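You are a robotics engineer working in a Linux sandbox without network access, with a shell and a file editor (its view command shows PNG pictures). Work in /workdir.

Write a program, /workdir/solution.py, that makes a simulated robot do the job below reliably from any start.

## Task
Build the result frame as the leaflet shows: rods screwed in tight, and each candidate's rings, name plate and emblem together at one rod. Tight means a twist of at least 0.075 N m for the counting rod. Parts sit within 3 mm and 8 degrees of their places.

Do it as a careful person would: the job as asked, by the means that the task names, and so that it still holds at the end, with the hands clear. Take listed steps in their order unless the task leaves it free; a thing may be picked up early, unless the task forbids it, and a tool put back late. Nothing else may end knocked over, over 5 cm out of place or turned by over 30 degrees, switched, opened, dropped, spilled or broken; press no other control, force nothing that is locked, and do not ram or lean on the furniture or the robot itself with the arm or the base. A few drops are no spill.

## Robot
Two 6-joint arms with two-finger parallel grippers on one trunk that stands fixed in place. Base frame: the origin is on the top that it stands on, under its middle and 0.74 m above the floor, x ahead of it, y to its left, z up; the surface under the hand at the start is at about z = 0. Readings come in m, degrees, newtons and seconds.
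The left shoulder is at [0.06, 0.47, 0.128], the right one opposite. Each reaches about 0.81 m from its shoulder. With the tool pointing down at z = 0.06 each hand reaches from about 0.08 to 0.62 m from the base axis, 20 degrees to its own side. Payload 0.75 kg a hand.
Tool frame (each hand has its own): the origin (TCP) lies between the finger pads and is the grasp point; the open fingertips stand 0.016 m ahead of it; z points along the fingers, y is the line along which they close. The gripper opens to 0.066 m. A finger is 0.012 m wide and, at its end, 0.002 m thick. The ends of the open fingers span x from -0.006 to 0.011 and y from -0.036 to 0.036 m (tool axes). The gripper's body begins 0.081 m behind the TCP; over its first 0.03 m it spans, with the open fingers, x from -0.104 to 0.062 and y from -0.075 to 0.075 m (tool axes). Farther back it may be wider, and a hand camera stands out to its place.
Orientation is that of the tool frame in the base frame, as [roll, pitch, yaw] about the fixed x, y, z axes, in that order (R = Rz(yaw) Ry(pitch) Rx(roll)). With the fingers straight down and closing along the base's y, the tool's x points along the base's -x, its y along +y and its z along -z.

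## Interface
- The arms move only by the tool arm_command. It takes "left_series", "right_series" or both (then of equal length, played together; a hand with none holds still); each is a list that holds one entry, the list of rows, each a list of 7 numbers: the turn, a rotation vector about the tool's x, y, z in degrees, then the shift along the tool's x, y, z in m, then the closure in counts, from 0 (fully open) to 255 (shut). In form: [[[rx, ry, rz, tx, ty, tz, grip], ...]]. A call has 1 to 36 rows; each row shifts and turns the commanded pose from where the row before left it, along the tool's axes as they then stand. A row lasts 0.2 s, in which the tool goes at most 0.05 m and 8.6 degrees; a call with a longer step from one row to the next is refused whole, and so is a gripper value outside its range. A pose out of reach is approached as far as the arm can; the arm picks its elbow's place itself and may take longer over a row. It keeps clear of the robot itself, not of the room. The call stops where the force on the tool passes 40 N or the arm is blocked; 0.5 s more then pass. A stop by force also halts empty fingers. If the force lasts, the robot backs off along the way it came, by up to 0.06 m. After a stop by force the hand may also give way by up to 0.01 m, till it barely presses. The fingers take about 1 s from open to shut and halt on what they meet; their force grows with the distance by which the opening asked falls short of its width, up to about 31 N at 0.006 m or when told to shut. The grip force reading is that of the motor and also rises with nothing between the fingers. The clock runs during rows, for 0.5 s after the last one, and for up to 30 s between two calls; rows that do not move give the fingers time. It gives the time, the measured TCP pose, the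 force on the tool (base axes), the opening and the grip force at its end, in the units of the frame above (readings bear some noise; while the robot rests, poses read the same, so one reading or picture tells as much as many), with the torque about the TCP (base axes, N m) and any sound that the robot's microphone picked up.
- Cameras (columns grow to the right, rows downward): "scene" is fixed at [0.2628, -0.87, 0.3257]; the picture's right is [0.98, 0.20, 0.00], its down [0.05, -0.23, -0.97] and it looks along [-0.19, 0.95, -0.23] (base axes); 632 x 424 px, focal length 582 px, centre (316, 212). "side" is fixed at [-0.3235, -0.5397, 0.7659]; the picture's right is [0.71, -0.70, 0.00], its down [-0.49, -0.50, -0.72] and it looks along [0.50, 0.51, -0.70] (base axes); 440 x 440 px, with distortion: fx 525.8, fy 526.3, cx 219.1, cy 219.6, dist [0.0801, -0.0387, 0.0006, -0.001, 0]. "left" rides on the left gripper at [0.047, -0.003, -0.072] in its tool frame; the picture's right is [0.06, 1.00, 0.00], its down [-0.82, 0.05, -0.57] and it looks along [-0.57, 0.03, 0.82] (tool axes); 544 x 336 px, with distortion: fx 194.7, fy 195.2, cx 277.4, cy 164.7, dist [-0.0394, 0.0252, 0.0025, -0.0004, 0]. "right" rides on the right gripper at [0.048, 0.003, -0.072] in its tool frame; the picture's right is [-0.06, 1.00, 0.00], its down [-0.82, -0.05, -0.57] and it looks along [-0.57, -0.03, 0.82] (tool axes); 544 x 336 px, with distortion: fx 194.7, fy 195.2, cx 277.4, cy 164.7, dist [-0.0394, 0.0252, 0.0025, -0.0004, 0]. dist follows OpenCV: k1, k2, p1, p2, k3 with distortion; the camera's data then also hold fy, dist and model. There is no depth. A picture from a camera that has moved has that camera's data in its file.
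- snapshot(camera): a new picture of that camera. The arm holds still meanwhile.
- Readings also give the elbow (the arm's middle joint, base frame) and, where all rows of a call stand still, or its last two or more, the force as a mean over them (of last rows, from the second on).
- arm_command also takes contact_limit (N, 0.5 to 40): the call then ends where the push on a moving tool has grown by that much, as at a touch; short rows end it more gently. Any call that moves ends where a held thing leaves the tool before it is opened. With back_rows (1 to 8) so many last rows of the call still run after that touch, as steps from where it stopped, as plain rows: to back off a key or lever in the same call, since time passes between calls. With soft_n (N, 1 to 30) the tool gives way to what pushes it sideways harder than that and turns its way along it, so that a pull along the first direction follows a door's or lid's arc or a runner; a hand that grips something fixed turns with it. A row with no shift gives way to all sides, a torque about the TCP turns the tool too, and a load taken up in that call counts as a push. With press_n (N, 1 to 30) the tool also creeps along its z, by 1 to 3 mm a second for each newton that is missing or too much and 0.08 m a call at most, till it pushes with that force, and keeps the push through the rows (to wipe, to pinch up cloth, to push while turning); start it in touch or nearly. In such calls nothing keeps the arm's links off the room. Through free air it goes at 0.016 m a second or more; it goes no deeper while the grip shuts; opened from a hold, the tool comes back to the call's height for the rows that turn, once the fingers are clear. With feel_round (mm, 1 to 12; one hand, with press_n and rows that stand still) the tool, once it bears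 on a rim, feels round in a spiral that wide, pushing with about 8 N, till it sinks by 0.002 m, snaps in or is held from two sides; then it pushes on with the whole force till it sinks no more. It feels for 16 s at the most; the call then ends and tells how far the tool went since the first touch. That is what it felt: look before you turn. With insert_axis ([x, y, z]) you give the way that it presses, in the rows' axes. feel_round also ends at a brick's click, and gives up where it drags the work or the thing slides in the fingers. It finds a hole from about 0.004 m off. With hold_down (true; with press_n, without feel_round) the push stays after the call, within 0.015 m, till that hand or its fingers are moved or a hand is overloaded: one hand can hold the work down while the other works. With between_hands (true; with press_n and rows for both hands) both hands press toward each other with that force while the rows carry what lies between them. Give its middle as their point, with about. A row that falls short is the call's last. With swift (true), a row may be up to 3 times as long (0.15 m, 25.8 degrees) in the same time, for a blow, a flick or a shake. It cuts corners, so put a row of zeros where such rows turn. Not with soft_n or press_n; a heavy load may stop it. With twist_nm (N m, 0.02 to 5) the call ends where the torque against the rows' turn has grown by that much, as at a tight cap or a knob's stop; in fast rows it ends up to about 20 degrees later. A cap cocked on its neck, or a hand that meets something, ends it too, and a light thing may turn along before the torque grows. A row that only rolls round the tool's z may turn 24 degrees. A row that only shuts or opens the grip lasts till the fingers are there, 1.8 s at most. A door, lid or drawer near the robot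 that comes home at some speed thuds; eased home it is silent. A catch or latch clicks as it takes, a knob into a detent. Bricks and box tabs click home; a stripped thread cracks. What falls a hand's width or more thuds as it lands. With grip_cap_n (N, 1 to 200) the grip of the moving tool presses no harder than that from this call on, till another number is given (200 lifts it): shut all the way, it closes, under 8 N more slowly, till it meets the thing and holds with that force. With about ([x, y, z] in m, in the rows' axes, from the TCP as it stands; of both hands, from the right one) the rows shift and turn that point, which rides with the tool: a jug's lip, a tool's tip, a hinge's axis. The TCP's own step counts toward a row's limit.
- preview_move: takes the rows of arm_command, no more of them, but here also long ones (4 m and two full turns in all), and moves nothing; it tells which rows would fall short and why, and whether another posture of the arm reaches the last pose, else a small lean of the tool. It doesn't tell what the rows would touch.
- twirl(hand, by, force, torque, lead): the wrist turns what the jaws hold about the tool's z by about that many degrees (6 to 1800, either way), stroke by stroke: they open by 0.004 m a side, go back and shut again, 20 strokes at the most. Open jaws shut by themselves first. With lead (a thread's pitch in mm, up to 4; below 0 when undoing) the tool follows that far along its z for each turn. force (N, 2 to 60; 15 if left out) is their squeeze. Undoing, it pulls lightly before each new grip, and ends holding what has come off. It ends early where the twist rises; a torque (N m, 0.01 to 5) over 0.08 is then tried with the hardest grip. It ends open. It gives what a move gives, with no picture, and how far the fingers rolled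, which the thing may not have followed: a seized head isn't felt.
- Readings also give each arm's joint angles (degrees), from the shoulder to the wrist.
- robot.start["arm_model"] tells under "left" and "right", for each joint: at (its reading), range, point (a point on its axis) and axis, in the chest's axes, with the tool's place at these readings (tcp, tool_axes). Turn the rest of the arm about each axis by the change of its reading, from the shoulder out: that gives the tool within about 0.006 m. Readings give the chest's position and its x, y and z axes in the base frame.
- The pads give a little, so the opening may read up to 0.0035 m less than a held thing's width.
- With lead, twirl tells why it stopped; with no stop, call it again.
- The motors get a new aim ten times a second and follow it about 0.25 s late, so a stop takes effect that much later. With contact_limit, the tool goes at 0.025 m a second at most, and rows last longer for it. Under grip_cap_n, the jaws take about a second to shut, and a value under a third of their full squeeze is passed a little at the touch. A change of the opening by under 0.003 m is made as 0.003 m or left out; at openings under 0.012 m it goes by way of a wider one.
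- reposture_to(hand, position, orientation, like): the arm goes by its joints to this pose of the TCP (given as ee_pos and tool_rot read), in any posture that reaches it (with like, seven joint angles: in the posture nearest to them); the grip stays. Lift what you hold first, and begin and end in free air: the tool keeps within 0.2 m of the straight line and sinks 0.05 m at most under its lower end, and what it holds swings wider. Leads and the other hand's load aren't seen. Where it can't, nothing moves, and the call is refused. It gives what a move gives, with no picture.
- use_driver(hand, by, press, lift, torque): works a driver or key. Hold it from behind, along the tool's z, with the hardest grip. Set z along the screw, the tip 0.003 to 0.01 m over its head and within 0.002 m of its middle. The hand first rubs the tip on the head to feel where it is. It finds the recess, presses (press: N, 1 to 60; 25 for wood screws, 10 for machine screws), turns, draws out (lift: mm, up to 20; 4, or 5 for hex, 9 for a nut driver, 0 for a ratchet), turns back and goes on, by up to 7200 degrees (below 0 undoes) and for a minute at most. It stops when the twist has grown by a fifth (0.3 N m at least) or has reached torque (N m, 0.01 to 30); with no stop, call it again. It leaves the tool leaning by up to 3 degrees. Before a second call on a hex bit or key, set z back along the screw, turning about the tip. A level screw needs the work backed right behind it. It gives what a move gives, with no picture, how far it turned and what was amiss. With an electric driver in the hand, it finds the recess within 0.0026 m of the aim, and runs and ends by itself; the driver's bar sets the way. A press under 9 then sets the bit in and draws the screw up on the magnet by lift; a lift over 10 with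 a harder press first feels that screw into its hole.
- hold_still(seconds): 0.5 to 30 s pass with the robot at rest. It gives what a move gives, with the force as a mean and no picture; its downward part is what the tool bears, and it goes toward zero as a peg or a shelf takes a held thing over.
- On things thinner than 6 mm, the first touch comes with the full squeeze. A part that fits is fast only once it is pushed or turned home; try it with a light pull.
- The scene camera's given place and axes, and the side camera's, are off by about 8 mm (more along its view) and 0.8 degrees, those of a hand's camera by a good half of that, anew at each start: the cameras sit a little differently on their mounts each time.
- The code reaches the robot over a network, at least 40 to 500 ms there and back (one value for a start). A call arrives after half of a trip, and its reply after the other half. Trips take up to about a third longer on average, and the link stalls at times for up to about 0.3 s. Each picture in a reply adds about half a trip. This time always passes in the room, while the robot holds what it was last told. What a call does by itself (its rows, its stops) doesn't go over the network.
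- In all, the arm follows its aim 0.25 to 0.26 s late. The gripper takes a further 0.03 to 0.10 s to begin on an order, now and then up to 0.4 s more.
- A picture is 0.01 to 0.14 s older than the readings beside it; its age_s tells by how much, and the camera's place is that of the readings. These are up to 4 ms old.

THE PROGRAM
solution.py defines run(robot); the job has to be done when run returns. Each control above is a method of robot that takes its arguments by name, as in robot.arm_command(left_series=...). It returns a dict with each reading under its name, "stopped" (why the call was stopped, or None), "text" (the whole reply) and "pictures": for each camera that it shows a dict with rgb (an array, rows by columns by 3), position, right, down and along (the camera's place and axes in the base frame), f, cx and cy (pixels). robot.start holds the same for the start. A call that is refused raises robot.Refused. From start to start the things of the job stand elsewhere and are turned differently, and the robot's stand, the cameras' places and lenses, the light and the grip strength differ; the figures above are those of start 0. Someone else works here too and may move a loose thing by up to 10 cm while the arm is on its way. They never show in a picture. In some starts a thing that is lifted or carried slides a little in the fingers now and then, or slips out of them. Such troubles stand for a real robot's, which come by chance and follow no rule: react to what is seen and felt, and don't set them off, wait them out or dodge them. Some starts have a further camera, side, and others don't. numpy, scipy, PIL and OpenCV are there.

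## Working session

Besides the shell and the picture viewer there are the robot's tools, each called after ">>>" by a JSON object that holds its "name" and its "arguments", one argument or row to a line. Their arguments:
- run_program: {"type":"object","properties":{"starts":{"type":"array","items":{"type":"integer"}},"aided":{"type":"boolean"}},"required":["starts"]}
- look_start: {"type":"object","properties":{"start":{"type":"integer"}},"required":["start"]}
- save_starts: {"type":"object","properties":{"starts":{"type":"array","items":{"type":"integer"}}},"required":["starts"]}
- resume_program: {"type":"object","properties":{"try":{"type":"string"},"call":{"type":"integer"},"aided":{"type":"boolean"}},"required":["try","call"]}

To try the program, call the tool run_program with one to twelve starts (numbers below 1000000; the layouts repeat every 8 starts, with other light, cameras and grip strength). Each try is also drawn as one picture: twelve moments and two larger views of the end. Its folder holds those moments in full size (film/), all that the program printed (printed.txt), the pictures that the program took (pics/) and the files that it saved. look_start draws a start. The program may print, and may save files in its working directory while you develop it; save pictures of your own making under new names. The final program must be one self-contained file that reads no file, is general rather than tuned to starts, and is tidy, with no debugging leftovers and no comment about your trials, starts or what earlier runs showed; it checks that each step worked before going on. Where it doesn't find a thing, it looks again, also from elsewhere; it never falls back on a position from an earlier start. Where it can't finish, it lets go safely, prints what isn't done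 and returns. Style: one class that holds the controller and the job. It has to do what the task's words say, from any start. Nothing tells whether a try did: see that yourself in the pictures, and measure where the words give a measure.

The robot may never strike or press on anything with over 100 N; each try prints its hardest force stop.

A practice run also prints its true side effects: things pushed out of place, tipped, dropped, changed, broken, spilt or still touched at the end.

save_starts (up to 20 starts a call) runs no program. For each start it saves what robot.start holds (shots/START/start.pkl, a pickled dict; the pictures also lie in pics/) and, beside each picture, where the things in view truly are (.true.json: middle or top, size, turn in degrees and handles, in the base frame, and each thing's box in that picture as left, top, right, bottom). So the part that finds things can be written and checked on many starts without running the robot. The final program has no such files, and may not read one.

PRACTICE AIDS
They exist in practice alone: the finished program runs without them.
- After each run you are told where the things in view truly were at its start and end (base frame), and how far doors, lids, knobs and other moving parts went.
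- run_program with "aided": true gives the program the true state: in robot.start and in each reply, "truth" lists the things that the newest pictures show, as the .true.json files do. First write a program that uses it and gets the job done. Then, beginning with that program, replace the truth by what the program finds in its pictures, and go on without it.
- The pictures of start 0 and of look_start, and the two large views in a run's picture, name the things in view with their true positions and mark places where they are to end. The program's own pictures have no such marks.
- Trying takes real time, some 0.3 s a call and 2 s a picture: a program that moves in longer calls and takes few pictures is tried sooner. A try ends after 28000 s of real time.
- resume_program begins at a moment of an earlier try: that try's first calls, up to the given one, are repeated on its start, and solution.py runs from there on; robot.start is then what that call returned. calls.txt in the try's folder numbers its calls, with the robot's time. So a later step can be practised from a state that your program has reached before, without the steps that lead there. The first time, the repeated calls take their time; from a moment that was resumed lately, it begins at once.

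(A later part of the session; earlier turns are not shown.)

```bash
cd /workdir && ls && wc -l src/*
```

```text
ba.py
ba1.py
ba2.py
col1.py
cov.py
devrun.py
dr1.py
dr2.py
dr3.py
dr4.py
dv.py
e1.py
e2.py
e3.py
ed1.py
ed2.py
ed3.py
ed4.py
ed5.py
em1.py
fin1.py
fin2.py
final.sh
final26.py
fr1.py
h1.py
h2.py
h3.py
inj.py
k1.py
k2.py
kin1.py
lf1.py
lf2.py
lf3.py
lf4.py
lf5.py
mk.sh
n1.py
n2.py
pics
pl1.py
r1.py
r2.py
rodpic.py
runs
s1.py
se1.py
shots
sm.py
solution.py
src
src17
src23
src24
start0
sub.py
t1.py
t10.py
t2.py
t3.py
t4.py
t5.py
t6.py
t7.py
t8.py
t9.py
tmp
tools.py
tr.py
tw.py
unused.py
v1.py
vis0.py
x1.py
x10.py
x11.py
x2.py
x3.py
x4.py
x5.py
x6.py
x7.py
x8.py
x9.py
xfull.py
xlib.py
  388 src/a_head.py
  350 src/b_see.py
  229 src/c_move.py
  526 src/d_job.py
 1493 total
```

```bash
cd /workdir && cat src/a_head.py
```

```text
"""Builds the result frame with two arms and their hand cameras.

The arms are first calibrated against the parts on the table. Every part is then found by fitting
its edges to the pictures, looked at again before it is taken and while it is held, and checked
once it has been put in. Lengths are in metres and angles in degrees, unless a name says otherwise.
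"""
from itertools import product
from types import SimpleNamespace

import cv2
import numpy as np
from numpy.linalg import inv, norm
from scipy.spatial import ConvexHull
from scipy.spatial.transform import Rotation

MM = 1e-3
HANDS = ("left", "right")
SIDE = {"left": 1, "right": -1}
X, Y, Z = np.eye(3)
UPRIGHT = np.eye(4)


# ---------------------------------------------------------------- frames

def shift(x=0.0, y=0.0, z=0.0):
    pose = np.eye(4)
    pose[:3, 3] = x, y, z
    return pose


def turn(axis, degrees):
    pose = np.eye(4)
    pose[:3, :3] = cv2.Rodrigues(np.radians(degrees) * axis)[0]
    return pose


def from_twist(twist):
    """The pose of a shift and a rotation vector in radians."""
    pose = shift(*twist[:3])
    pose[:3, :3] = cv2.Rodrigues(np.array(twist[3:], float))[0]
    return pose


def to_twist(pose):
    return np.r_[pose[:3, 3], Rotation.from_matrix(pose[:3, :3]).as_rotvec()]


def apply(pose, points):
    return np.asarray(points) @ pose[:3, :3].T + pose[:3, 3]


def unit(vectors):
    return vectors / (norm(vectors, axis=-1, keepdims=True) + 1e-12)


def yaw_of(pose):
    return np.degrees(np.arctan2(pose[1, 0], pose[0, 0]))


def lean_of(pose):
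    return np.degrees(np.arccos(np.clip(abs(pose[2, 2]), 0, 1)))


def pointing_down(azimuth, tilt=0.0):
    """A tool whose camera looks towards the azimuth and whose fingers lean that way by the tilt."""
    return turn(Z, azimuth) @ turn(Y, 180 - tilt)


# ---------------------------------------------------------------- arms

SHOULDER = np.array([0.06, 0.47, 0.128])
UPPER_ARM = np.array([0.06, 0.0, 0.3])
FOREARM = 0.3
WRIST_TO_TCP = 0.1997
JOINT_LOW = np.array([-170, -100, 22, -170, -100, -170])
JOINT_HIGH = np.array([170, 67, 170, 170, 121, 170])


def shoulder_of(hand):
    return SHOULDER * [1, SIDE[hand], 1]


def forward(hand, joints):
    """The tool's pose at these joint angles."""
    s = -SIDE[hand]
    return (shift(*shoulder_of(hand)) @ turn(Z, s * joints[0]) @ turn(Y, joints[1])
            @ shift(*UPPER_ARM) @ turn(Y, joints[2] - 90) @ shift(FOREARM) @ turn(X, s * joints[3])
            @ turn(Y, joints[4]) @ turn(X, s * joints[5]) @ shift(WRIST_TO_TCP) @ turn(Y, 90))


def inverse(hand, tool):
    """The joint angles, with elbow and wrist up, for a pose of the tool; None if out of reach."""
    s = -SIDE[hand]
    wrist = apply(tool, [0, 0, -WRIST_TO_TCP]) - shoulder_of(hand)
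    upper, span = norm(UPPER_ARM), norm(wrist)
    if not 0.05 < span < upper + FOREARM:
        return None
    waist = np.degrees(np.arctan2(wrist[1], wrist[0]))
    rise = np.arcsin(wrist[2] / span)
    lift = np.arccos((upper ** 2 + span ** 2 - FOREARM ** 2) / (2 * upper * span))
    bend = np.arccos((span ** 2 - upper ** 2 - FOREARM ** 2) / (2 * upper * FOREARM))
    rest = np.arctan2(UPPER_ARM[2], UPPER_ARM[0])
    shoulder, elbow = np.degrees([rest - rise - lift, np.pi / 2 - rest + bend])
    m = (turn(Z, waist) @ turn(Y, shoulder + elbow - 90)).T @ tool @ turn(Y, -90)
    a, b, c = np.degrees([np.arctan2(m[1, 0], -m[2, 0]), np.arccos(np.clip(m[0, 0], -1, 1)),
                          np.arctan2(m[0, 1], m[0, 2])])
    return np.array([s * waist, shoulder, elbow, s * a, b, s * c])


# ---------------------------------------------------------------- shapes, given in mm

CLASSES = ("wood", "yellow", "green", "blue")
COLOURS = CLASSES + ("brass", "steel", "hole", "dark")


def solid(points, colour):
    """A convex body with its planes, its edges and the normals of the faces beside each edge."""
    points = np.asarray(points, float) * MM
    hull = ConvexHull(points)
    normals = hull.equations[:, :3]
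    edges = [(points[np.delete(hull.simplices[a], k)], normals[[a, b]])
             for a in range(len(normals)) for k, b in enumerate(hull.neighbors[a])
             if a < b and normals[a] @ normals[b] < 0.9999]
    centre = (points.min(0) + points.max(0)) / 2
    return SimpleNamespace(
        planes=np.unique(hull.equations.round(7), axis=0), colour=COLOURS.index(colour),
        ends=np.array([e[0] for e in edges]), normals=np.array([e[1] for e in edges]),
        points=points, faces=points[hull.simplices], centre=centre, radius=norm(points - centre, axis=1).max())


def box(xs, ys, zs, colour):
    return solid([(x, y, z) for x in xs for y in ys for z in zs], colour)


def circle(radius, sides=24):
    angles = np.arange(sides) * 2 * np.pi / sides
    return np.c_[np.cos(angles), np.sin(angles)] * radius * 2 / (1 + np.cos(np.pi / sides))


def round_body(x, y, profile, colour, sides=24):
    """A body of revolution about a vertical axis, from its (radius, height) pairs."""
    return solid([(x + a, y + b, z) for radius, z in profile for a, b in circle(radius, sides)], colour)


def hole(x, y, z, radius):
    return round_body(x, y, [(radius, z - 0.02), (radius, z + 0.02)], "hole", 12)


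def cutout(outline, thickness, colour):
    """An upright flat figure from its (y, z) outline."""
    return solid([(x, y, z) for y, z in outline for x in (-thickness / 2, thickness / 2)], colour)


def around(middle, half):
    return middle - half, middle + half


def moved(solids, pose):
    return [solid(apply(pose, s.points) / MM, COLOURS[s.colour]) for s in solids if COLOURS[s.colour] != "hole"]


PITCH = 85
POCKET_X, HOLE_X = -34, 20
BASE_TOP, POCKET_DEPTH = 30, 8
RACK_TOP, RACK_PITCH, RACK_FLOOR = 40, 60, 6
ROD_LENGTH, STUD_LENGTH, THREAD_LENGTH = 105, 11, 6.5
RING_HEIGHT, BAR_HEIGHT, SOCKET_DEPTH, PEG_HEIGHT = 16, 18, 10, 12


def base_solids(colour):
    solids = [box(around(0, 55), around(0, 140), (16, BASE_TOP), colour),
              box(around(0, 55), around(0, 140), (0, 16), "dark")]
    rim = BASE_TOP, BASE_TOP + POCKET_DEPTH
    for y in (-PITCH, 0, PITCH):
        solids.append(hole(HOLE_X, y, BASE_TOP, 3.4))
        for s in (-1, 1):
            solids.append(box(around(POCKET_X + s * 9.35, 1.15), around(y, 31.5), rim, "brass"))
            solids.append(box(around(POCKET_X, 10.5), around(y + s * 30.35, 1.15), rim, "brass"))
    return solids


def rack_solids(colour):
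    return [box(around(0, 30), around(0, 90), (0, RACK_TOP), colour)]


def bar_solids(colour):
    return [box(around(0, 16), around(0, 110), (0, BAR_HEIGHT), colour)] + [
        box(around(0, 3.7), around(y, 3.7), (BAR_HEIGHT, BAR_HEIGHT + PEG_HEIGHT), "steel") for y in (-PITCH, 0, PITCH)]


def rod_solids(colour):
    return [round_body(0, 0, [(6, 0), (6, ROD_LENGTH - 1.4), (4.7, ROD_LENGTH)], colour, 16),
            round_body(0, 0, [(1.8, -STUD_LENGTH), (2.8, 2 - STUD_LENGTH), (2.8, 0)], colour, 12)]


def ring_solids(colour):
    edge = [(19.6, 0), (20.5, 0.5), (21, 1.4)]
    return [round_body(0, 0, edge + [(radius, RING_HEIGHT - z) for radius, z in edge], colour),
            hole(0, 0, RING_HEIGHT, 6.6)]


def plate_solids(colour):
    return [box(around(0, 7), around(0, 28), (0, 30), colour)]


def emblem_foot(colour):
    return [box(around(0, 12), around(0, 12), (0, 18), colour), box(around(0, 4), around(0, 4), (18, 32), colour)]


def star_solids(colour):
    def corner(radius, degrees):
        return radius * np.sin(np.radians(degrees)), 39 + radius * np.cos(np.radians(degrees))
    return emblem_foot(colour) + [
        cutout([corner(0, 0), corner(10.6, a - 36), corner(24, a), corner(10.6, a + 36)], 9, colour)
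        for a in range(0, 360, 72)]


def tree_solids(colour):
    return emblem_foot(colour) + [cutout(circle(17.4) + [0, 44.8], 9, colour)]


def book_solids(colour):
    return emblem_foot(colour) + [
        cutout([(0, 23), (s * 21.5, 28.5), (s * 21.5, 56), (0, 49)], 8.5, colour) for s in (-1, 1)]


def finger_solids(width, margin=0.0):
    """The fingers in the tool's frame, each as a pointed front and a root."""
    sections = [(16.5, -2, 8.5, 0, 3), (-22, -16, 16, 2, 17), (-40, -23, 22, 3, 22), (-52, -27, 32, 3, 22),
                (-78, -24, 24, 3, 22)]
    rings = [[(x, y, z + margin) for x in (back - margin, front + margin) for y in (inner - margin, outer + margin)]
             for z, back, front, inner, outer in sections]
    return [solid([(x, s * (width / MM / 2 + y), z) for x, y, z in sum(piece, [])], "dark")
            for s in (-1, 1) for piece in (rings[:3], rings[2:])]


def room_solids():
    """What the hands keep away from: the mast, the arms' feet, and the back of the table with the leaflet."""
    solids = [round_body(0, 0, [(58, 0), (58, 45)], "dark", 12),
              solid([(x + a, b, z) for x, z in ((0, 0), (-30, 600)) for a, b in circle(42, 12)], "dark"),
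              solid([(x, y, z) for x, z in ((415, 0), (470, 400), (700, 0), (700, 400)) for y in (-300, 300)], "dark")]
    for y in (-470, 470):
        solids += [round_body(60, y, [(104, 0), (104, 20)], "dark", 8),
                   round_body(60, y, [(90, 0), (90, 100), (80, 170)], "dark", 12)]
    return solids


def body_solids():
    """The gripper behind its fingers: the rail, the cameras on both sides, the wrist."""
    return [box(xs, around(0, half), zs, "dark") for xs, half, zs in (
        ((-6, 6), 6, (-79, -71)), ((-26, 26), 75, (-105, -79)), ((-104, -26), 24, (-140, -85)),
        ((26, 62), 18, (-105, -68)), ((-36, 36), 40, (-200, -105)))]


def surface_points(solids, spacing=0.008):
    """Points spread over the faces of the solids, their corners among them."""
    points = []
    for face in np.concatenate([s.faces for s in solids]):
        steps = np.linspace(0, 1, int(norm(face - np.roll(face, 1, 0), axis=1).max() / spacing * 1.5) + 2)
        a, b = (v.ravel() for v in np.meshgrid(steps, steps))
        points.append((np.c_[a, b, 1 - a - b] @ face)[a + b < 1.001])
    points = np.concatenate(points)
    spread = points[np.unique(np.round(points / spacing), axis=0, return_index=True)[1]]
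    return np.concatenate([spread] + [s.points for s in solids])


def toppled(points, axis):
    """The pose in which a body lies on the table once it has toppled about an axis."""
    poses = [turn(axis, angle) @ shift(*-points.mean(0)) for angle in np.arange(70, 105, 0.5)]
    heights = [-apply(pose, points)[:, 2].min() for pose in poses]
    return shift(0, 0, min(heights)) @ poses[np.argmin(heights)]


def depth_in(solids, points):
    """How far each point lies outside the nearest of the solids; below zero inside."""
    return np.min([(points @ s.planes[:, :3].T + s.planes[:, 3]).max(-1) for s in solids], axis=0)


def cast(eye, points, bodies):
    """Along the rays from the eye to the points: how far the first body is, and its colour."""
    rays = unit(points - eye)
    first, colour = np.full(len(rays), np.inf), np.full(len(rays), -1)
    for pose, solids in bodies:
        origin, local = apply(inv(pose), eye), rays @ pose[:3, :3]
        for s in solids:
            to_centre = s.centre - origin
            room = to_centre @ to_centre - s.radius ** 2
            near = np.flatnonzero(local @ to_centre > (np.sqrt(room) if room > 0 else -np.inf))
            if len(near):
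                slope = local[near] @ s.planes[:, :3].T + 1e-12
                t = -(s.planes[:, :3] @ origin + s.planes[:, 3]) / slope
                enter, leave = np.where(slope < 0, t, 0).max(1), np.where(slope > 0, t, np.inf).min(1)
                hit = (enter < leave) & (enter > 0) & (enter < first[near])
                first[near[hit]], colour[near[hit]] = enter[hit], s.colour
    return first, colour


def edge_points(solids, eye, spacing):
    """Points on the edges that face the eye, with tangents, outward directions and colours."""
    ends = np.concatenate([s.ends for s in solids])
    normals = np.concatenate([s.normals for s in solids])
    colour = np.concatenate([np.full(len(s.ends), s.colour) for s in solids])
    sight, along = ends.mean(1) - eye, ends[:, 1] - ends[:, 0]
    facing = np.einsum("ijk,ik->ij", normals, sight) < 0
    sharp = (normals[:, 0] * normals[:, 1]).sum(1) < 0.8
    across = np.cross(along, sight)
    angle = norm(across, axis=1) / (sight ** 2).sum(1)
    seen = ((facing[:, 0] != facing[:, 1]) | (sharp & facing.all(1))) & (angle > spacing / 5)
    counts = np.where(seen, np.clip(np.round(angle / spacing), 1, 60), 0).astype(int)
    edge = np.repeat(np.arange(len(ends)), counts)
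    part = (np.arange(len(edge)) - (np.cumsum(counts) - counts)[edge] + 0.5) / counts[edge]
    outward = unit(across) * np.sign((across * normals.sum(1)).sum(1))[:, None]
    return ends[edge, 0] + part[:, None] * along[edge], unit(along)[edge], outward[edge], colour[edge]


# ---------------------------------------------------------------- pictures

def camera_pose(picture):
    u, _, vt = np.linalg.svd(np.c_[picture["right"], picture["down"], picture["along"]])
    pose = shift(*picture["position"])
    pose[:3, :3] = u @ vt
    return pose


def project(lens, points):
    """The pixels of points given in the camera's frame; far off the picture if they are behind it."""
    depth = np.maximum(points[..., 2], 1e-4)
    x, y = points[..., 0] / depth, points[..., 1] / depth
    k1, k2, p1, p2, k3 = lens.distortion
    r2 = np.minimum(x * x + y * y, 4.0)
    gain = 1 + r2 * (k1 + r2 * (k2 + r2 * k3))
    pixels = np.stack([x * gain + 2 * p1 * x * y + p2 * (r2 + 2 * x * x),
                       y * gain + 2 * p2 * x * y + p1 * (r2 + 2 * y * y)], -1)
    return np.where(points[..., 2:] > 0.01, pixels * lens.focal + lens.centre, -1e4)


def make_lens(picture):
    """A camera's optics, with the rays of a coarse grid of its pixels."""
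    rows, columns = picture["rgb"].shape[:2]
    lens = SimpleNamespace(focal=np.array([picture["f"], picture.get("fy", picture["f"])]),
                           centre=np.array([picture["cx"], picture["cy"]]) - 0.5,
                           distortion=np.array(picture.get("dist", np.zeros(5)), float),
                           size=np.array([columns, rows]), white=None)
    grid = np.stack(np.meshgrid(np.arange(1.5, columns, 4), np.arange(1.5, rows, 4)), -1)
    flat = cv2.undistortPoints(((grid - lens.centre) / lens.focal).reshape(-1, 1, 2), np.eye(3), lens.distortion)
    lens.rays = np.dstack([flat.reshape(grid.shape), np.ones(grid.shape[:2])])
    return lens


def sample(image, pixels):
    """An image's values at an array of rows of pixel positions; zero outside it."""
    return cv2.remap(image, np.clip(pixels, -9, 9999).astype(np.float32), None, cv2.INTER_LINEAR)


def white_of(images):
    """The colour cast of a camera, from the greyish pixels of its pictures."""
    pixels = np.concatenate([image[::4, ::4].reshape(-1, 3) for image in images]).astype(np.float32)
    grey = pixels[(pixels.max(1) > 70) & (pixels.min(1) > 0.65 * pixels.max(1))]
    return np.median(grey / grey.mean(1, keepdims=True), axis=0)


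def ramp(values, start, end):
    return np.clip((values - start) / (end - start), 0, 1)


def classify(rgb, white):
    """For each pixel, how surely it is wood, yellow, green or blue, from 0 to 255."""
    hue, saturation, value = cv2.split(cv2.cvtColor(
        cv2.GaussianBlur(rgb.astype(np.float32) / white, (0, 0), 0.6), cv2.COLOR_RGB2HSV))
    lit = ramp(saturation * value, 6, 14)
    bands = [(20, 24, 36, 39, 0.15, 0.28), (35, 39, 60, 75, 0.22, 0.42),
             (65, 90, 160, 180, 0.10, 0.26), (213, 218, 245, 260, 0.16, 0.34)]
    return np.dstack([255 * ramp(hue, a, b) * ramp(hue, d, c) * ramp(saturation, low, high) * lit
                      for a, b, c, d, low, high in bands]).astype(np.uint8)


def gleam(rgb):
    """For each pixel, how surely it is on a narrow bright strip, as a lying rod shows one, from 0 to 1."""
    return ramp(cv2.morphologyEx(rgb.min(2).astype(np.float32), cv2.MORPH_TOPHAT, np.ones((15, 15))), 8, 25)


def membership(classes, colour):
    """How well pixels with these class values suit the colours, from 0 to 1."""
    coloured = [[1, 0, 0, 0], [0.45, 1, 0, 0], [0, 0, 1, 0], [0, 0, 0, 1], [0.7, 1, 0, 0]]
    weights = np.r_[coloured, -np.ones((3, 4))][colour]
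    mixed = (classes * weights[:, None]).sum(-1) / 255
    return np.clip(np.where(weights[:, :1] < 0, 1 + mixed, mixed), 0, 1)
```

```bash
cd /workdir && cat src/b_see.py
```

```text
# ---------------------------------------------------------------- the job

CANDIDATES = (("yellow", 5, "star"), ("green", 3, "tree"), ("blue", 2, "book"))
FIGURES = [figure for _, _, figure in CANDIDATES]
ROUND, TWOFOLD = range(0, 360, 15), (0, 180)
# For each kind of part: its shape, the turns that leave it the same, its grips (height, direction and
# width), how far it goes down from its first touch to its seat, and the axes about which it may topple.
EMBLEM_GRIPS = [(10, 0, 24), (38, 0, 9)]
KINDS = {"base": (base_solids, (0,), [], 0, ()),
         "rack": (rack_solids, TWOFOLD, [], 0, ()),
         "rod": (rod_solids, ROUND, [(40, 0, 12)], STUD_LENGTH - THREAD_LENGTH, (Y,)),
         "ring": (ring_solids, ROUND, [(9.5, 0, 42)], None, (Y,)),
         "plate": (plate_solids, TWOFOLD, [(22, 0, 14), (22, 90, 56)], POCKET_DEPTH, (Y,)),
         "bar": (bar_solids, TWOFOLD, [(10, 0, 32)], SOCKET_DEPTH, ()),
         "star": (star_solids, TWOFOLD, EMBLEM_GRIPS, PEG_HEIGHT, (Y, X)),
         "tree": (tree_solids, TWOFOLD, EMBLEM_GRIPS, PEG_HEIGHT, (Y, X)),
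         "book": (book_solids, TWOFOLD, EMBLEM_GRIPS, PEG_HEIGHT, (Y, X))}
# An emblem that lies on its face is taken by the edges of its figure, or by the sides of its foot.
LYING_GRIPS = {"star": [(46.4, 90, 45.5), (10, 90, 24)],
               "tree": [(44.8, 90, 35), (10, 90, 24)],
               "book": [(42, 90, 43), (10, 90, 24)]}
# Rows of points across what tells a part's ends apart: a plate's lettering and a rod's dark stud.
MARKINGS = {"plate": np.array([[(7, y, z) for y in range(-24, 25, 2)] for z in range(18, 23)]) * MM,
            "rod": np.array([[(0, 0, z + step) for step in (-12, 0, 12)] for z in range(-7, -2)]) * MM}
# The point between the pads that takes a part, and how far the fingers lean to take it standing or lying.
PAD = np.array([0.002, 0.0, 0.0105])
TILTS, RAISING_TILTS = (0, 10, 20, 30, 40, -15, -30), (0, 20, -20, 40, -40, 50)
# The gripper's widest opening, its opening round a standing rod, and how much it opens to let go.
FULL_OPENING, ROD_OPENING, RELEASE = 0.066, 0.028, 0.008
# How high a part is held over its place for a look, and how far the aim may lie below a part on a rim.
HOVER, PUSH = 0.026, 0.003
# Where a part is tried, round the middle of its place, till it goes in.
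TRIES = np.concatenate([np.zeros((3, 2)), circle(0.7, 3), circle(1.7, 6), circle(2.5, 6)]) * MM
# The twist of a tight rod, in N m.
TIGHT = 0.075
# Where the right hand looks over the table from: x, y, z, azimuth and tilt. The left hand mirrors it.
STATIONS = [(0.30, -0.38, 0.24, -45, 15), (0.25, -0.38, 0.24, -90, 0), (0.25, -0.22, 0.25, 0, 4),
            (0.20, -0.20, 0.25, 0, -12), (0.15, -0.22, 0.25, 0, -28), (0.18, -0.14, 0.25, 90, -15),
            (0.20, -0.04, 0.20, 170, -8), (0.19, 0.0, 0.18, 90, 20), (0.17, -0.03, 0.18, 20, -5)]
MORE_STATIONS = [(0.10, -0.22, 0.24, -135, 0), (0.32, -0.25, 0.24, -90, 0), (0.12, -0.22, 0.24, 135, 0)]
TABLE = (-0.08, 0.46), (-0.62, 0.62)
# Spreads of a part's pose (metres, radians): on the table, free in space, seen again, in its seat, on
# its thread, firm in the fingers, and slid in them. A round rod can also lean sideways between the pads.
RESTING = np.array([0.02, 0.02, 1e-6, 1e-5, 1e-5, 0.3])
FLOATING = np.array([0.02, 0.02, 0.01, 0.06, 0.06, 0.2])
REVISITED = np.array([0.002, 0.002, 0.0002, 0.0005, 0.0005, 0.02])
SEATED = np.array([0.0006, 0.0006, 0.0003, 0.003, 0.003, 0.01])
THREADED = np.array([0.001, 0.001, 0.005, 0.003, 0.003, 1e-4])
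HELD = np.array([0.0006, 0.0003, 0.0008, 0.005, 0.005, 0.005])
SLID = np.array([0.0006, 0.0003, 0.003, 0.005, 0.1, 0.005])
SLID_ROD = np.array([0.001, 0.0006, 0.003, 0.03, 0.1, 0.01])
# Spreads of an arm's errors: its stand (a twist), its joints (radians), its camera (a twist).
ARM_SPREAD = np.r_[[0.004] * 3, [0.007] * 3, 0.01, 0.02, 0.02, 0.06, 0.06, 0.06, [0.005] * 3, [0.005] * 3]


class ResultFrameJob:
    def __init__(self, robot):
        self.robot = robot
        self.reading = robot.start
        self.arms = {hand: self.make_arm(hand) for hand in HANDS}
        self.room = room_solids()
        self.failed_grasps, self.doubts = [], []
        self.body_points, self.finger_points = surface_points(body_solids()), surface_points(finger_solids(0), 0.006)
        self.base, self.rack, self.bar = (self.make_part(kind, "wood") for kind in ("base", "rack", "bar"))
        self.rods = [self.make_part("rod", "steel") for _ in CANDIDATES]
        for k, rod in enumerate(self.rods):
            rod.slot = shift(0, (1 - k) * RACK_PITCH * MM, (RACK_FLOOR + STUD_LENGTH) * MM)
        self.rings = [[self.make_part("ring", colour) for _ in range(votes)] for colour, votes, _ in CANDIDATES]
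        self.plates = [self.make_part("plate", colour) for colour, _, _ in CANDIDATES]
        self.emblems = [self.make_part(figure, colour) for colour, _, figure in CANDIDATES]
        self.parts = [self.base, self.rack, self.bar, *self.rods, *self.plates, *self.emblems, *sum(self.rings, [])]

    def make_arm(self, hand):
        picture = self.reading["pictures"][hand]
        tool = self.read_tool(hand)
        return SimpleNamespace(
            hand=hand, lens=make_lens(picture), mount=inv(tool) @ camera_pose(picture), errors=np.zeros(18),
            command=inverse(hand, tool), expected=inverse(hand, tool), slack=np.zeros(6),
            grip=0, load=None, grasp=None, parked=False)

    @staticmethod
    def make_part(kind, colour):
        """A part's pose is None till it is found, and is given in the tool's frame while it is held."""
        name = f"{colour} {kind}" if colour in CLASSES[1:] else kind
        shape, turns, grips, entry, axes = KINDS[kind]
        solids = shape(colour)
        points = surface_points(solids)
        return SimpleNamespace(kind=kind, colour=colour, name=name, solids=solids, bare=solids, points=points,
                               turns=turns, grips=grips, entry=entry, lying=[toppled(points, axis) for axis in axes],
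                               pose=None, rest=UPRIGHT, holder=None, slot=None, lost=True, done=False)

    def read_tool(self, hand):
        tool = shift(*self.reading[hand + "_ee_pos"])
        tool[:3, :3] = Rotation.from_euler("xyz", self.reading[hand + "_tool_rot"], degrees=True).as_matrix()
        return tool

    # ------------------------------------------------------------ seeing

    @staticmethod
    def true_tool(arm, joints, errors=None):
        errors = arm.errors if errors is None else errors
        stand = shift(*shoulder_of(arm.hand))
        return stand @ from_twist(errors[:6]) @ inv(stand) @ forward(arm.hand, joints + np.degrees(errors[6:12]))

    def camera_of(self, view, errors=None):
        errors = view.arm.errors if errors is None else errors
        return self.true_tool(view.arm, view.joints, errors) @ view.arm.mount @ from_twist(errors[12:])

    def pose_in(self, view, part):
        """Where a part is at the moment of a picture."""
        if part.holder is None:
            return part.pose
        joints = view.joints if part.holder is view.arm else self.joints(part.holder)
        return self.true_tool(part.holder, joints) @ part.pose

    def make_view(self, arm, picture):
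        joints = inverse(arm.hand, camera_pose(picture) @ inv(arm.mount))
        view = SimpleNamespace(arm=arm, joints=joints, rgb=picture["rgb"], classes=None,
                               fingers=finger_solids(self.reading[arm.hand + "_width"], 1.2))
        if arm.lens.white is not None:
            view.classes = classify(view.rgb, arm.lens.white)
        return view

    def bodies_in(self, view, without=None):
        known = [(self.pose_in(view, part), part.solids) for part in self.parts
                 if part.pose is not None and part is not without]
        return known + [(self.true_tool(view.arm, view.joints), view.fingers)]

    def match(self, view, part, reach, plain):
        """Finds the part's edges in a picture within so many pixels of where they should be. Unless any
        plain edge will do, its outline must have its colour on the inside."""
        lens, camera, pose = view.arm.lens, self.camera_of(view), self.pose_in(view, part)
        to_camera = inv(camera) @ pose
        points, tangent, outward, colour = edge_points(part.solids, inv(to_camera)[:3, 3], 4 / lens.focal[0])
        pixels = project(lens, apply(to_camera, points))
        distance = norm(apply(to_camera, points), axis=1)
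        shown = np.flatnonzero((pixels > 3).all(1) & (pixels < lens.size - 4).all(1) & (distance < 0.5))
        beside = points[shown] + outward[shown] * distance[shown, None] * 0.002
        first, behind = cast(camera[:3, 3], apply(pose, beside), self.bodies_in(view))
        outer = (behind != colour[shown]) & (colour[shown] != COLOURS.index("dark")) | plain
        keep = (first > distance[shown] - 0.0015) & (outer | (reach <= 3))
        shown, outer = shown[keep], outer[keep]
        if not len(shown):
            return None
        points, pixels, colour = points[shown], pixels[shown], colour[shown]
        along = unit(project(lens, apply(to_camera, points + 1e-4 * tangent[shown])) - pixels)
        normal = along[:, ::-1] * [1, -1]
        out = project(lens, apply(to_camera, points + 1e-4 * outward[shown])) - pixels
        normal *= np.sign((normal * out).sum(1))[:, None]

        steps = np.arange(-reach - 2, reach + 2.1, 0.5)
        line = pixels[:, None] + steps[:, None] * normal[:, None]
        image = view.rgb.astype(np.float32)
        profile = sum(sample(image, line + k * along[:, None]) for k in (-1, 0, 1)) / 3
        suits = membership(sample(view.classes, line), colour)
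        is_hole = colour == COLOURS.index("hole")
        suits[is_hole] = -profile[is_hole].mean(2) / 30
        strength = norm(profile[:, 2:] - profile[:, :-2], axis=2)
        before, peak, after = strength[:, 2:-4], strength[:, 3:-3], strength[:, 4:-2]
        contrasting = outer & (colour != COLOURS.index("steel")) & (not plain)
        sense = np.where(contrasting[:, None], ramp(suits[:, :-8] - suits[:, 8:], 0.05, 0.4), 0.6)
        inside = ((line > 0) & (line < lens.size - 1)).all(2)
        score = (((peak >= before) & (peak > after) & inside[:, :-8] & inside[:, 8:]) * ramp(peak, 2, 14) * sense)
        best = (score * np.exp(-(steps[4:-4] / reach) ** 2)).argmax(1)[:, None]
        before, peak, after, weight = (np.take_along_axis(v, best, 1)[:, 0] for v in (before, peak, after, score))
        offset = steps[4:-4][best[:, 0]] + 0.25 * np.clip((before - after) / (before - 2 * peak + after - 1e-6), -1, 1)
        return SimpleNamespace(view=view, part=part, points=points, normal=normal, weight=weight,
                               outer=outer & ~is_hole, found=pixels + offset[:, None] * normal, miss=offset)

    @staticmethod
    def hinge(pose):
        """The frame in which a held part of this pose slides and swivels: at the pads, z along the part."""
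        return shift(*PAD) @ turn(Y, np.degrees(np.arctan2(pose[0, 2], pose[2, 2])))

    def adjust(self, matches, parts, priors, spread, scale, arms=()):
        """One robust Gauss-Newton step on the parts' poses and the errors of the arms."""
        column = {id(item): 6 * i for i, item in enumerate(parts)}
        column.update({id(arm): 6 * len(parts) + 18 * i for i, arm in enumerate(arms)})
        weights = np.concatenate([spread] * len(parts) + [ARM_SPREAD] * len(arms)) ** -2.0
        pivots = {id(part): self.hinge(prior) if part.holder else shift(*prior[:3, 3])
                  for part, prior in zip(parts, priors)}
        state = np.concatenate([to_twist(inv(pivots[id(part)]) @ part.pose @ inv(prior) @ pivots[id(part)])
                                for part, prior in zip(parts, priors)]
                               + [arm.errors for arm in arms])
        hessian, gradient, sways = np.diag(weights), weights * state, {}
        for m in matches:
            view, lens, camera = m.view, m.view.arm.lens, self.camera_of(m.view)
            to_camera = inv(camera) @ self.pose_in(view, m.part)
            seen = apply(to_camera, m.points)
            pixels = project(lens, seen)
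            m.miss = ((pixels - m.found) * m.normal).sum(1)
            nudged = np.array([project(lens, seen + 1e-6 * e) for e in (X, Y, Z)])
            slope = ((nudged - pixels) * m.normal).sum(2).T / 1e-6
            to_pivot = inv(pivots[id(m.part)]) @ m.part.pose
            local = slope @ to_camera[:3, :3] @ to_pivot[:3, :3].T
            jacobian = np.c_[local, np.cross(apply(to_pivot, m.points), local)]
            columns = column[id(m.part)] + np.arange(6)
            if id(view.arm) in column:
                if id(view) not in sways:
                    sways[id(view)] = np.array([to_twist(inv(camera) @ self.camera_of(view, view.arm.errors + 1e-6 * e))
                                                for e in np.eye(18)]).T / 1e-6
                jacobian = np.c_[jacobian, -np.c_[slope, np.cross(seen, slope)] @ sways[id(view)]]
                columns = np.r_[columns, column[id(view.arm)] + np.arange(18)]
            weighted = jacobian.T * (m.weight / (1 + (m.miss / scale) ** 2))
            hessian[np.ix_(columns, columns)] += weighted @ jacobian
            gradient[columns] += weighted @ m.miss
        step = -np.linalg.solve(hessian, gradient)
        for part in parts:
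            part.pose = pivots[id(part)] @ from_twist(step[column[id(part)]:][:6]) @ inv(pivots[id(part)]) @ part.pose
        for arm in arms:
            arm.errors = arm.errors + step[column[id(arm)]:][:18]

    def fit(self, views, parts, spread=RESTING, reaches=(8, 4, 2), arms=(), priors=None, plain=False):
        """Fits the parts to the pictures and returns the last matches."""
        priors = priors or [part.pose for part in parts]
        for reach in reaches:
            matches = [m for view, part in product(views, parts) if (m := self.match(view, part, reach, plain))]
            for scale in (reach / 2, reach / 3, reach / 4):
                self.adjust(matches, parts, priors, spread, scale, arms)
        return matches

    @staticmethod
    def support(matches):
        """The share of the outline that was found in its place; little if little of it shows."""
        found = sum((m.outer & (m.weight > 0.15) & (abs(m.miss) < 1.2)).sum() for m in matches)
        return found / (sum(m.outer.sum() for m in matches) + 3)

    @staticmethod
    def agreement(matches):
        """How closely all the edges were found, from 0 to 1."""
        found = sum((ramp(m.weight, 0, 0.4) * np.exp(-m.miss ** 2)).sum() for m in matches)
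        return found / (sum(len(m.miss) for m in matches) + 3)

    def evidence(self, view, part):
        """Per pixel: 1 where the part's colour shows unexplained, -1 where it does not, 0 if unknown."""
        lens, camera = view.arm.lens, self.camera_of(view)
        first, _ = cast(camera[:3, 3], apply(camera, lens.rays.reshape(-1, 3)), self.bodies_in(view, part))
        free = cv2.resize(np.isinf(first).reshape(lens.rays.shape[:2]).astype(np.uint8), tuple(lens.size))
        if part.kind == "rod":
            own = gleam(view.rgb)
        else:
            colours = [part.colour, "yellow"] if part is self.base else [part.colour]
            own = view.classes[..., [CLASSES.index(colour) for colour in colours]].sum(2) / 255
        known = cv2.erode(free, np.ones((5, 5))) * np.maximum(ramp(view.rgb.max(2), 35, 60), own)
        return np.dstack([(2 * np.minimum(own, 1) - 1) * known, known]).astype(np.float32)

    def guesses(self, views, part, count, rest=UPRIGHT):
        """Where on the table the part, resting that way, agrees best in colour and section with the pictures.
        A rod stands only in the rack."""
        if part.kind == "rod" and rest is UPRIGHT:
            return [self.rack.pose @ part.slot]
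        solids = moved([s for s in part.bare if COLOURS[s.colour] == part.colour], rest)
        corners = np.concatenate([s.points for s in solids])
        low, high, size = corners[:, 2].min(), corners[:, 2].max(), norm(corners[:, :2], axis=1).max()
        step = 0.005 if size > 0.08 else 0.003
        grid = np.stack(np.meshgrid(*(np.arange(a, b, step) for a, b in TABLE), indexing="ij"), -1)
        heights = np.linspace(low, high, 9)[[1, 4, 7]]
        layers = np.zeros((3, *grid.shape), np.float32)
        for view in views:
            evidence, to_camera = self.evidence(view, part), inv(self.camera_of(view))
            for layer, z in zip(layers, heights):
                seen = apply(to_camera, np.dstack([grid, np.full(grid.shape[:2], z)]))
                layer += sample(evidence, project(view.arm.lens, seen)) * ramp(norm(seen, axis=2), 0.6, 0.3)[..., None]
        layers = layers[..., 0] / (layers[..., 1] + 0.3)
        span = np.arange(-round(size / step) - 3, round(size / step) + 4) * step
        patch = np.stack(np.meshgrid(span, span, indexing="ij"), -1)
        yaws = np.arange(-90, 90 if rest is UPRIGHT else 270, 4 if size > 0.05 else 12)
        yaws = [0] if part.kind == "ring" and rest is UPRIGHT else yaws
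        scores = np.zeros((len(yaws), *grid.shape[:2]), np.float32)
        for score, yaw in zip(scores, yaws):
            for k, (layer, z) in enumerate(zip(layers, heights)):
                depth = depth_in(solids, apply(turn(Z, -yaw), np.dstack([patch, np.full(patch.shape[:2], z)])))
                inside, rim = depth < step / 4, (depth > step) & (depth < 3 * step)
                kernel = inside / inside.sum() / 3 - (k == 1) * rim / rim.sum() / 3
                score += cv2.filter2D(layer, -1, kernel.astype(np.float32), borderType=cv2.BORDER_CONSTANT)
        best, poses = scores.max(0), []
        if part.kind == "rod":
            # The leaflet's white margin looks much like a rod.
            best *= depth_in(self.room, np.dstack([grid, np.zeros(grid.shape[:2])])) > 0.05
        while len(poses) < count and best.max() > 0.25:
            i, j = np.unravel_index(best.argmax(), best.shape)
            poses.append(shift(*grid[i, j]) @ turn(Z, yaws[scores[:, i, j].argmax()]))
            best[norm(grid - grid[i, j], axis=2) < 0.025] = 0
        return poses

    def candidates(self, views, part):
        """Poses at which a part may be, each with its way of resting. One that was seen before may have toppled."""
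        for rest in [UPRIGHT] + (part.lying if part.pose is not None else []):
            angles = (0, 90) if part.kind in FIGURES and rest is UPRIGHT else (0,)
            for guess, angle in product(self.guesses(views, part, 4, rest), angles):
                yield guess @ turn(Z, angle) @ rest, rest

    def find(self, views, part):
        """Looks for a part all over the table in these pictures, and tells whether it shows."""
        best, best_support, part.lost = (part.pose, part.rest), 0.6, True
        for part.pose, part.rest in self.candidates(views, part):
            support = self.support(self.fit(views, [part]))
            if support > best_support and not self.overlaps(part):
                best, best_support, part.lost = (part.pose, part.rest), support + 0.05, False
            if best_support > 0.9 and part.rest is UPRIGHT:
                break
        part.pose, part.rest = best
        if part.kind in MARKINGS and part.rest is not UPRIGHT and not part.lost:
            self.orient(views, part)
        return not part.lost

    def orient(self, views, part):
        """Takes a lying part to be that way round in which its marking shows best."""
        middle = shift(*apply(part.pose, part.bare[0].centre))
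        poses = [middle @ turn(Z, angle) @ inv(middle) @ part.pose for angle in TWOFOLD]
        marking = MARKINGS[part.kind] * [np.sign(part.pose[2, 0]), 1, 1]
        contrast = np.zeros(len(poses))
        for view in views:
            pixels = [project(view.arm.lens, apply(inv(self.camera_of(view)) @ pose, marking)) for pose in poses]
            grey = np.array([sample(view.rgb.mean(2), rows) for rows in pixels])
            contrast += grey.all() * abs(np.diff(grey, 2)).mean((1, 2))
        part.pose = poses[contrast.argmax()]
        self.fit(views, [part])

    def overlaps(self, part):
        """Whether a part's middle lies within another part on the table."""
        middle = apply(part.pose, part.bare[0].centre)
        return any(depth_in(other.solids, apply(inv(other.pose), middle)) < 0.003 for other in self.parts
                   if other is not part and other.pose is not None and other.holder is None and other.slot is None)

    def calibrate(self, views):
        """Finds the base in each picture by itself, then the arms' errors that make the pictures agree."""
        arms = list(self.arms.values())
        for arm in arms:
            arm.errors = np.zeros(18)
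            arm.lens.white = white_of([view.rgb for view in views if view.arm is arm])
        matches, poses = [], []
        for view in views:
            view.classes = classify(view.rgb, view.arm.lens.white)
            for guess in self.guesses([view], self.base, 1):
                self.base.pose = guess
                found = self.fit([view], [self.base], FLOATING, (14, 10, 6, 4, 3, 2))
                if self.support(found) > 0.5:
                    matches += found
                    poses.append([*guess[:2, 3], yaw_of(guess)])
        if any(sum(m.view.arm is arm for m in matches) < 2 for arm in arms):
            return False
        x, y, yaw = np.median(poses, axis=0)
        self.base.pose = prior = shift(x, y) @ turn(Z, yaw)
        for scale in np.geomspace(40, 0.7, 12):
            self.adjust(matches, [self.base], [prior], RESTING, scale, arms)
        matches = self.fit(views, [self.base], RESTING, (4, 3, 2), arms)
        return all(self.support([m for m in matches if m.view.arm is arm]) > 0.55
                   and (abs(arm.errors) < 5 * ARM_SPREAD).all() for arm in arms)
```

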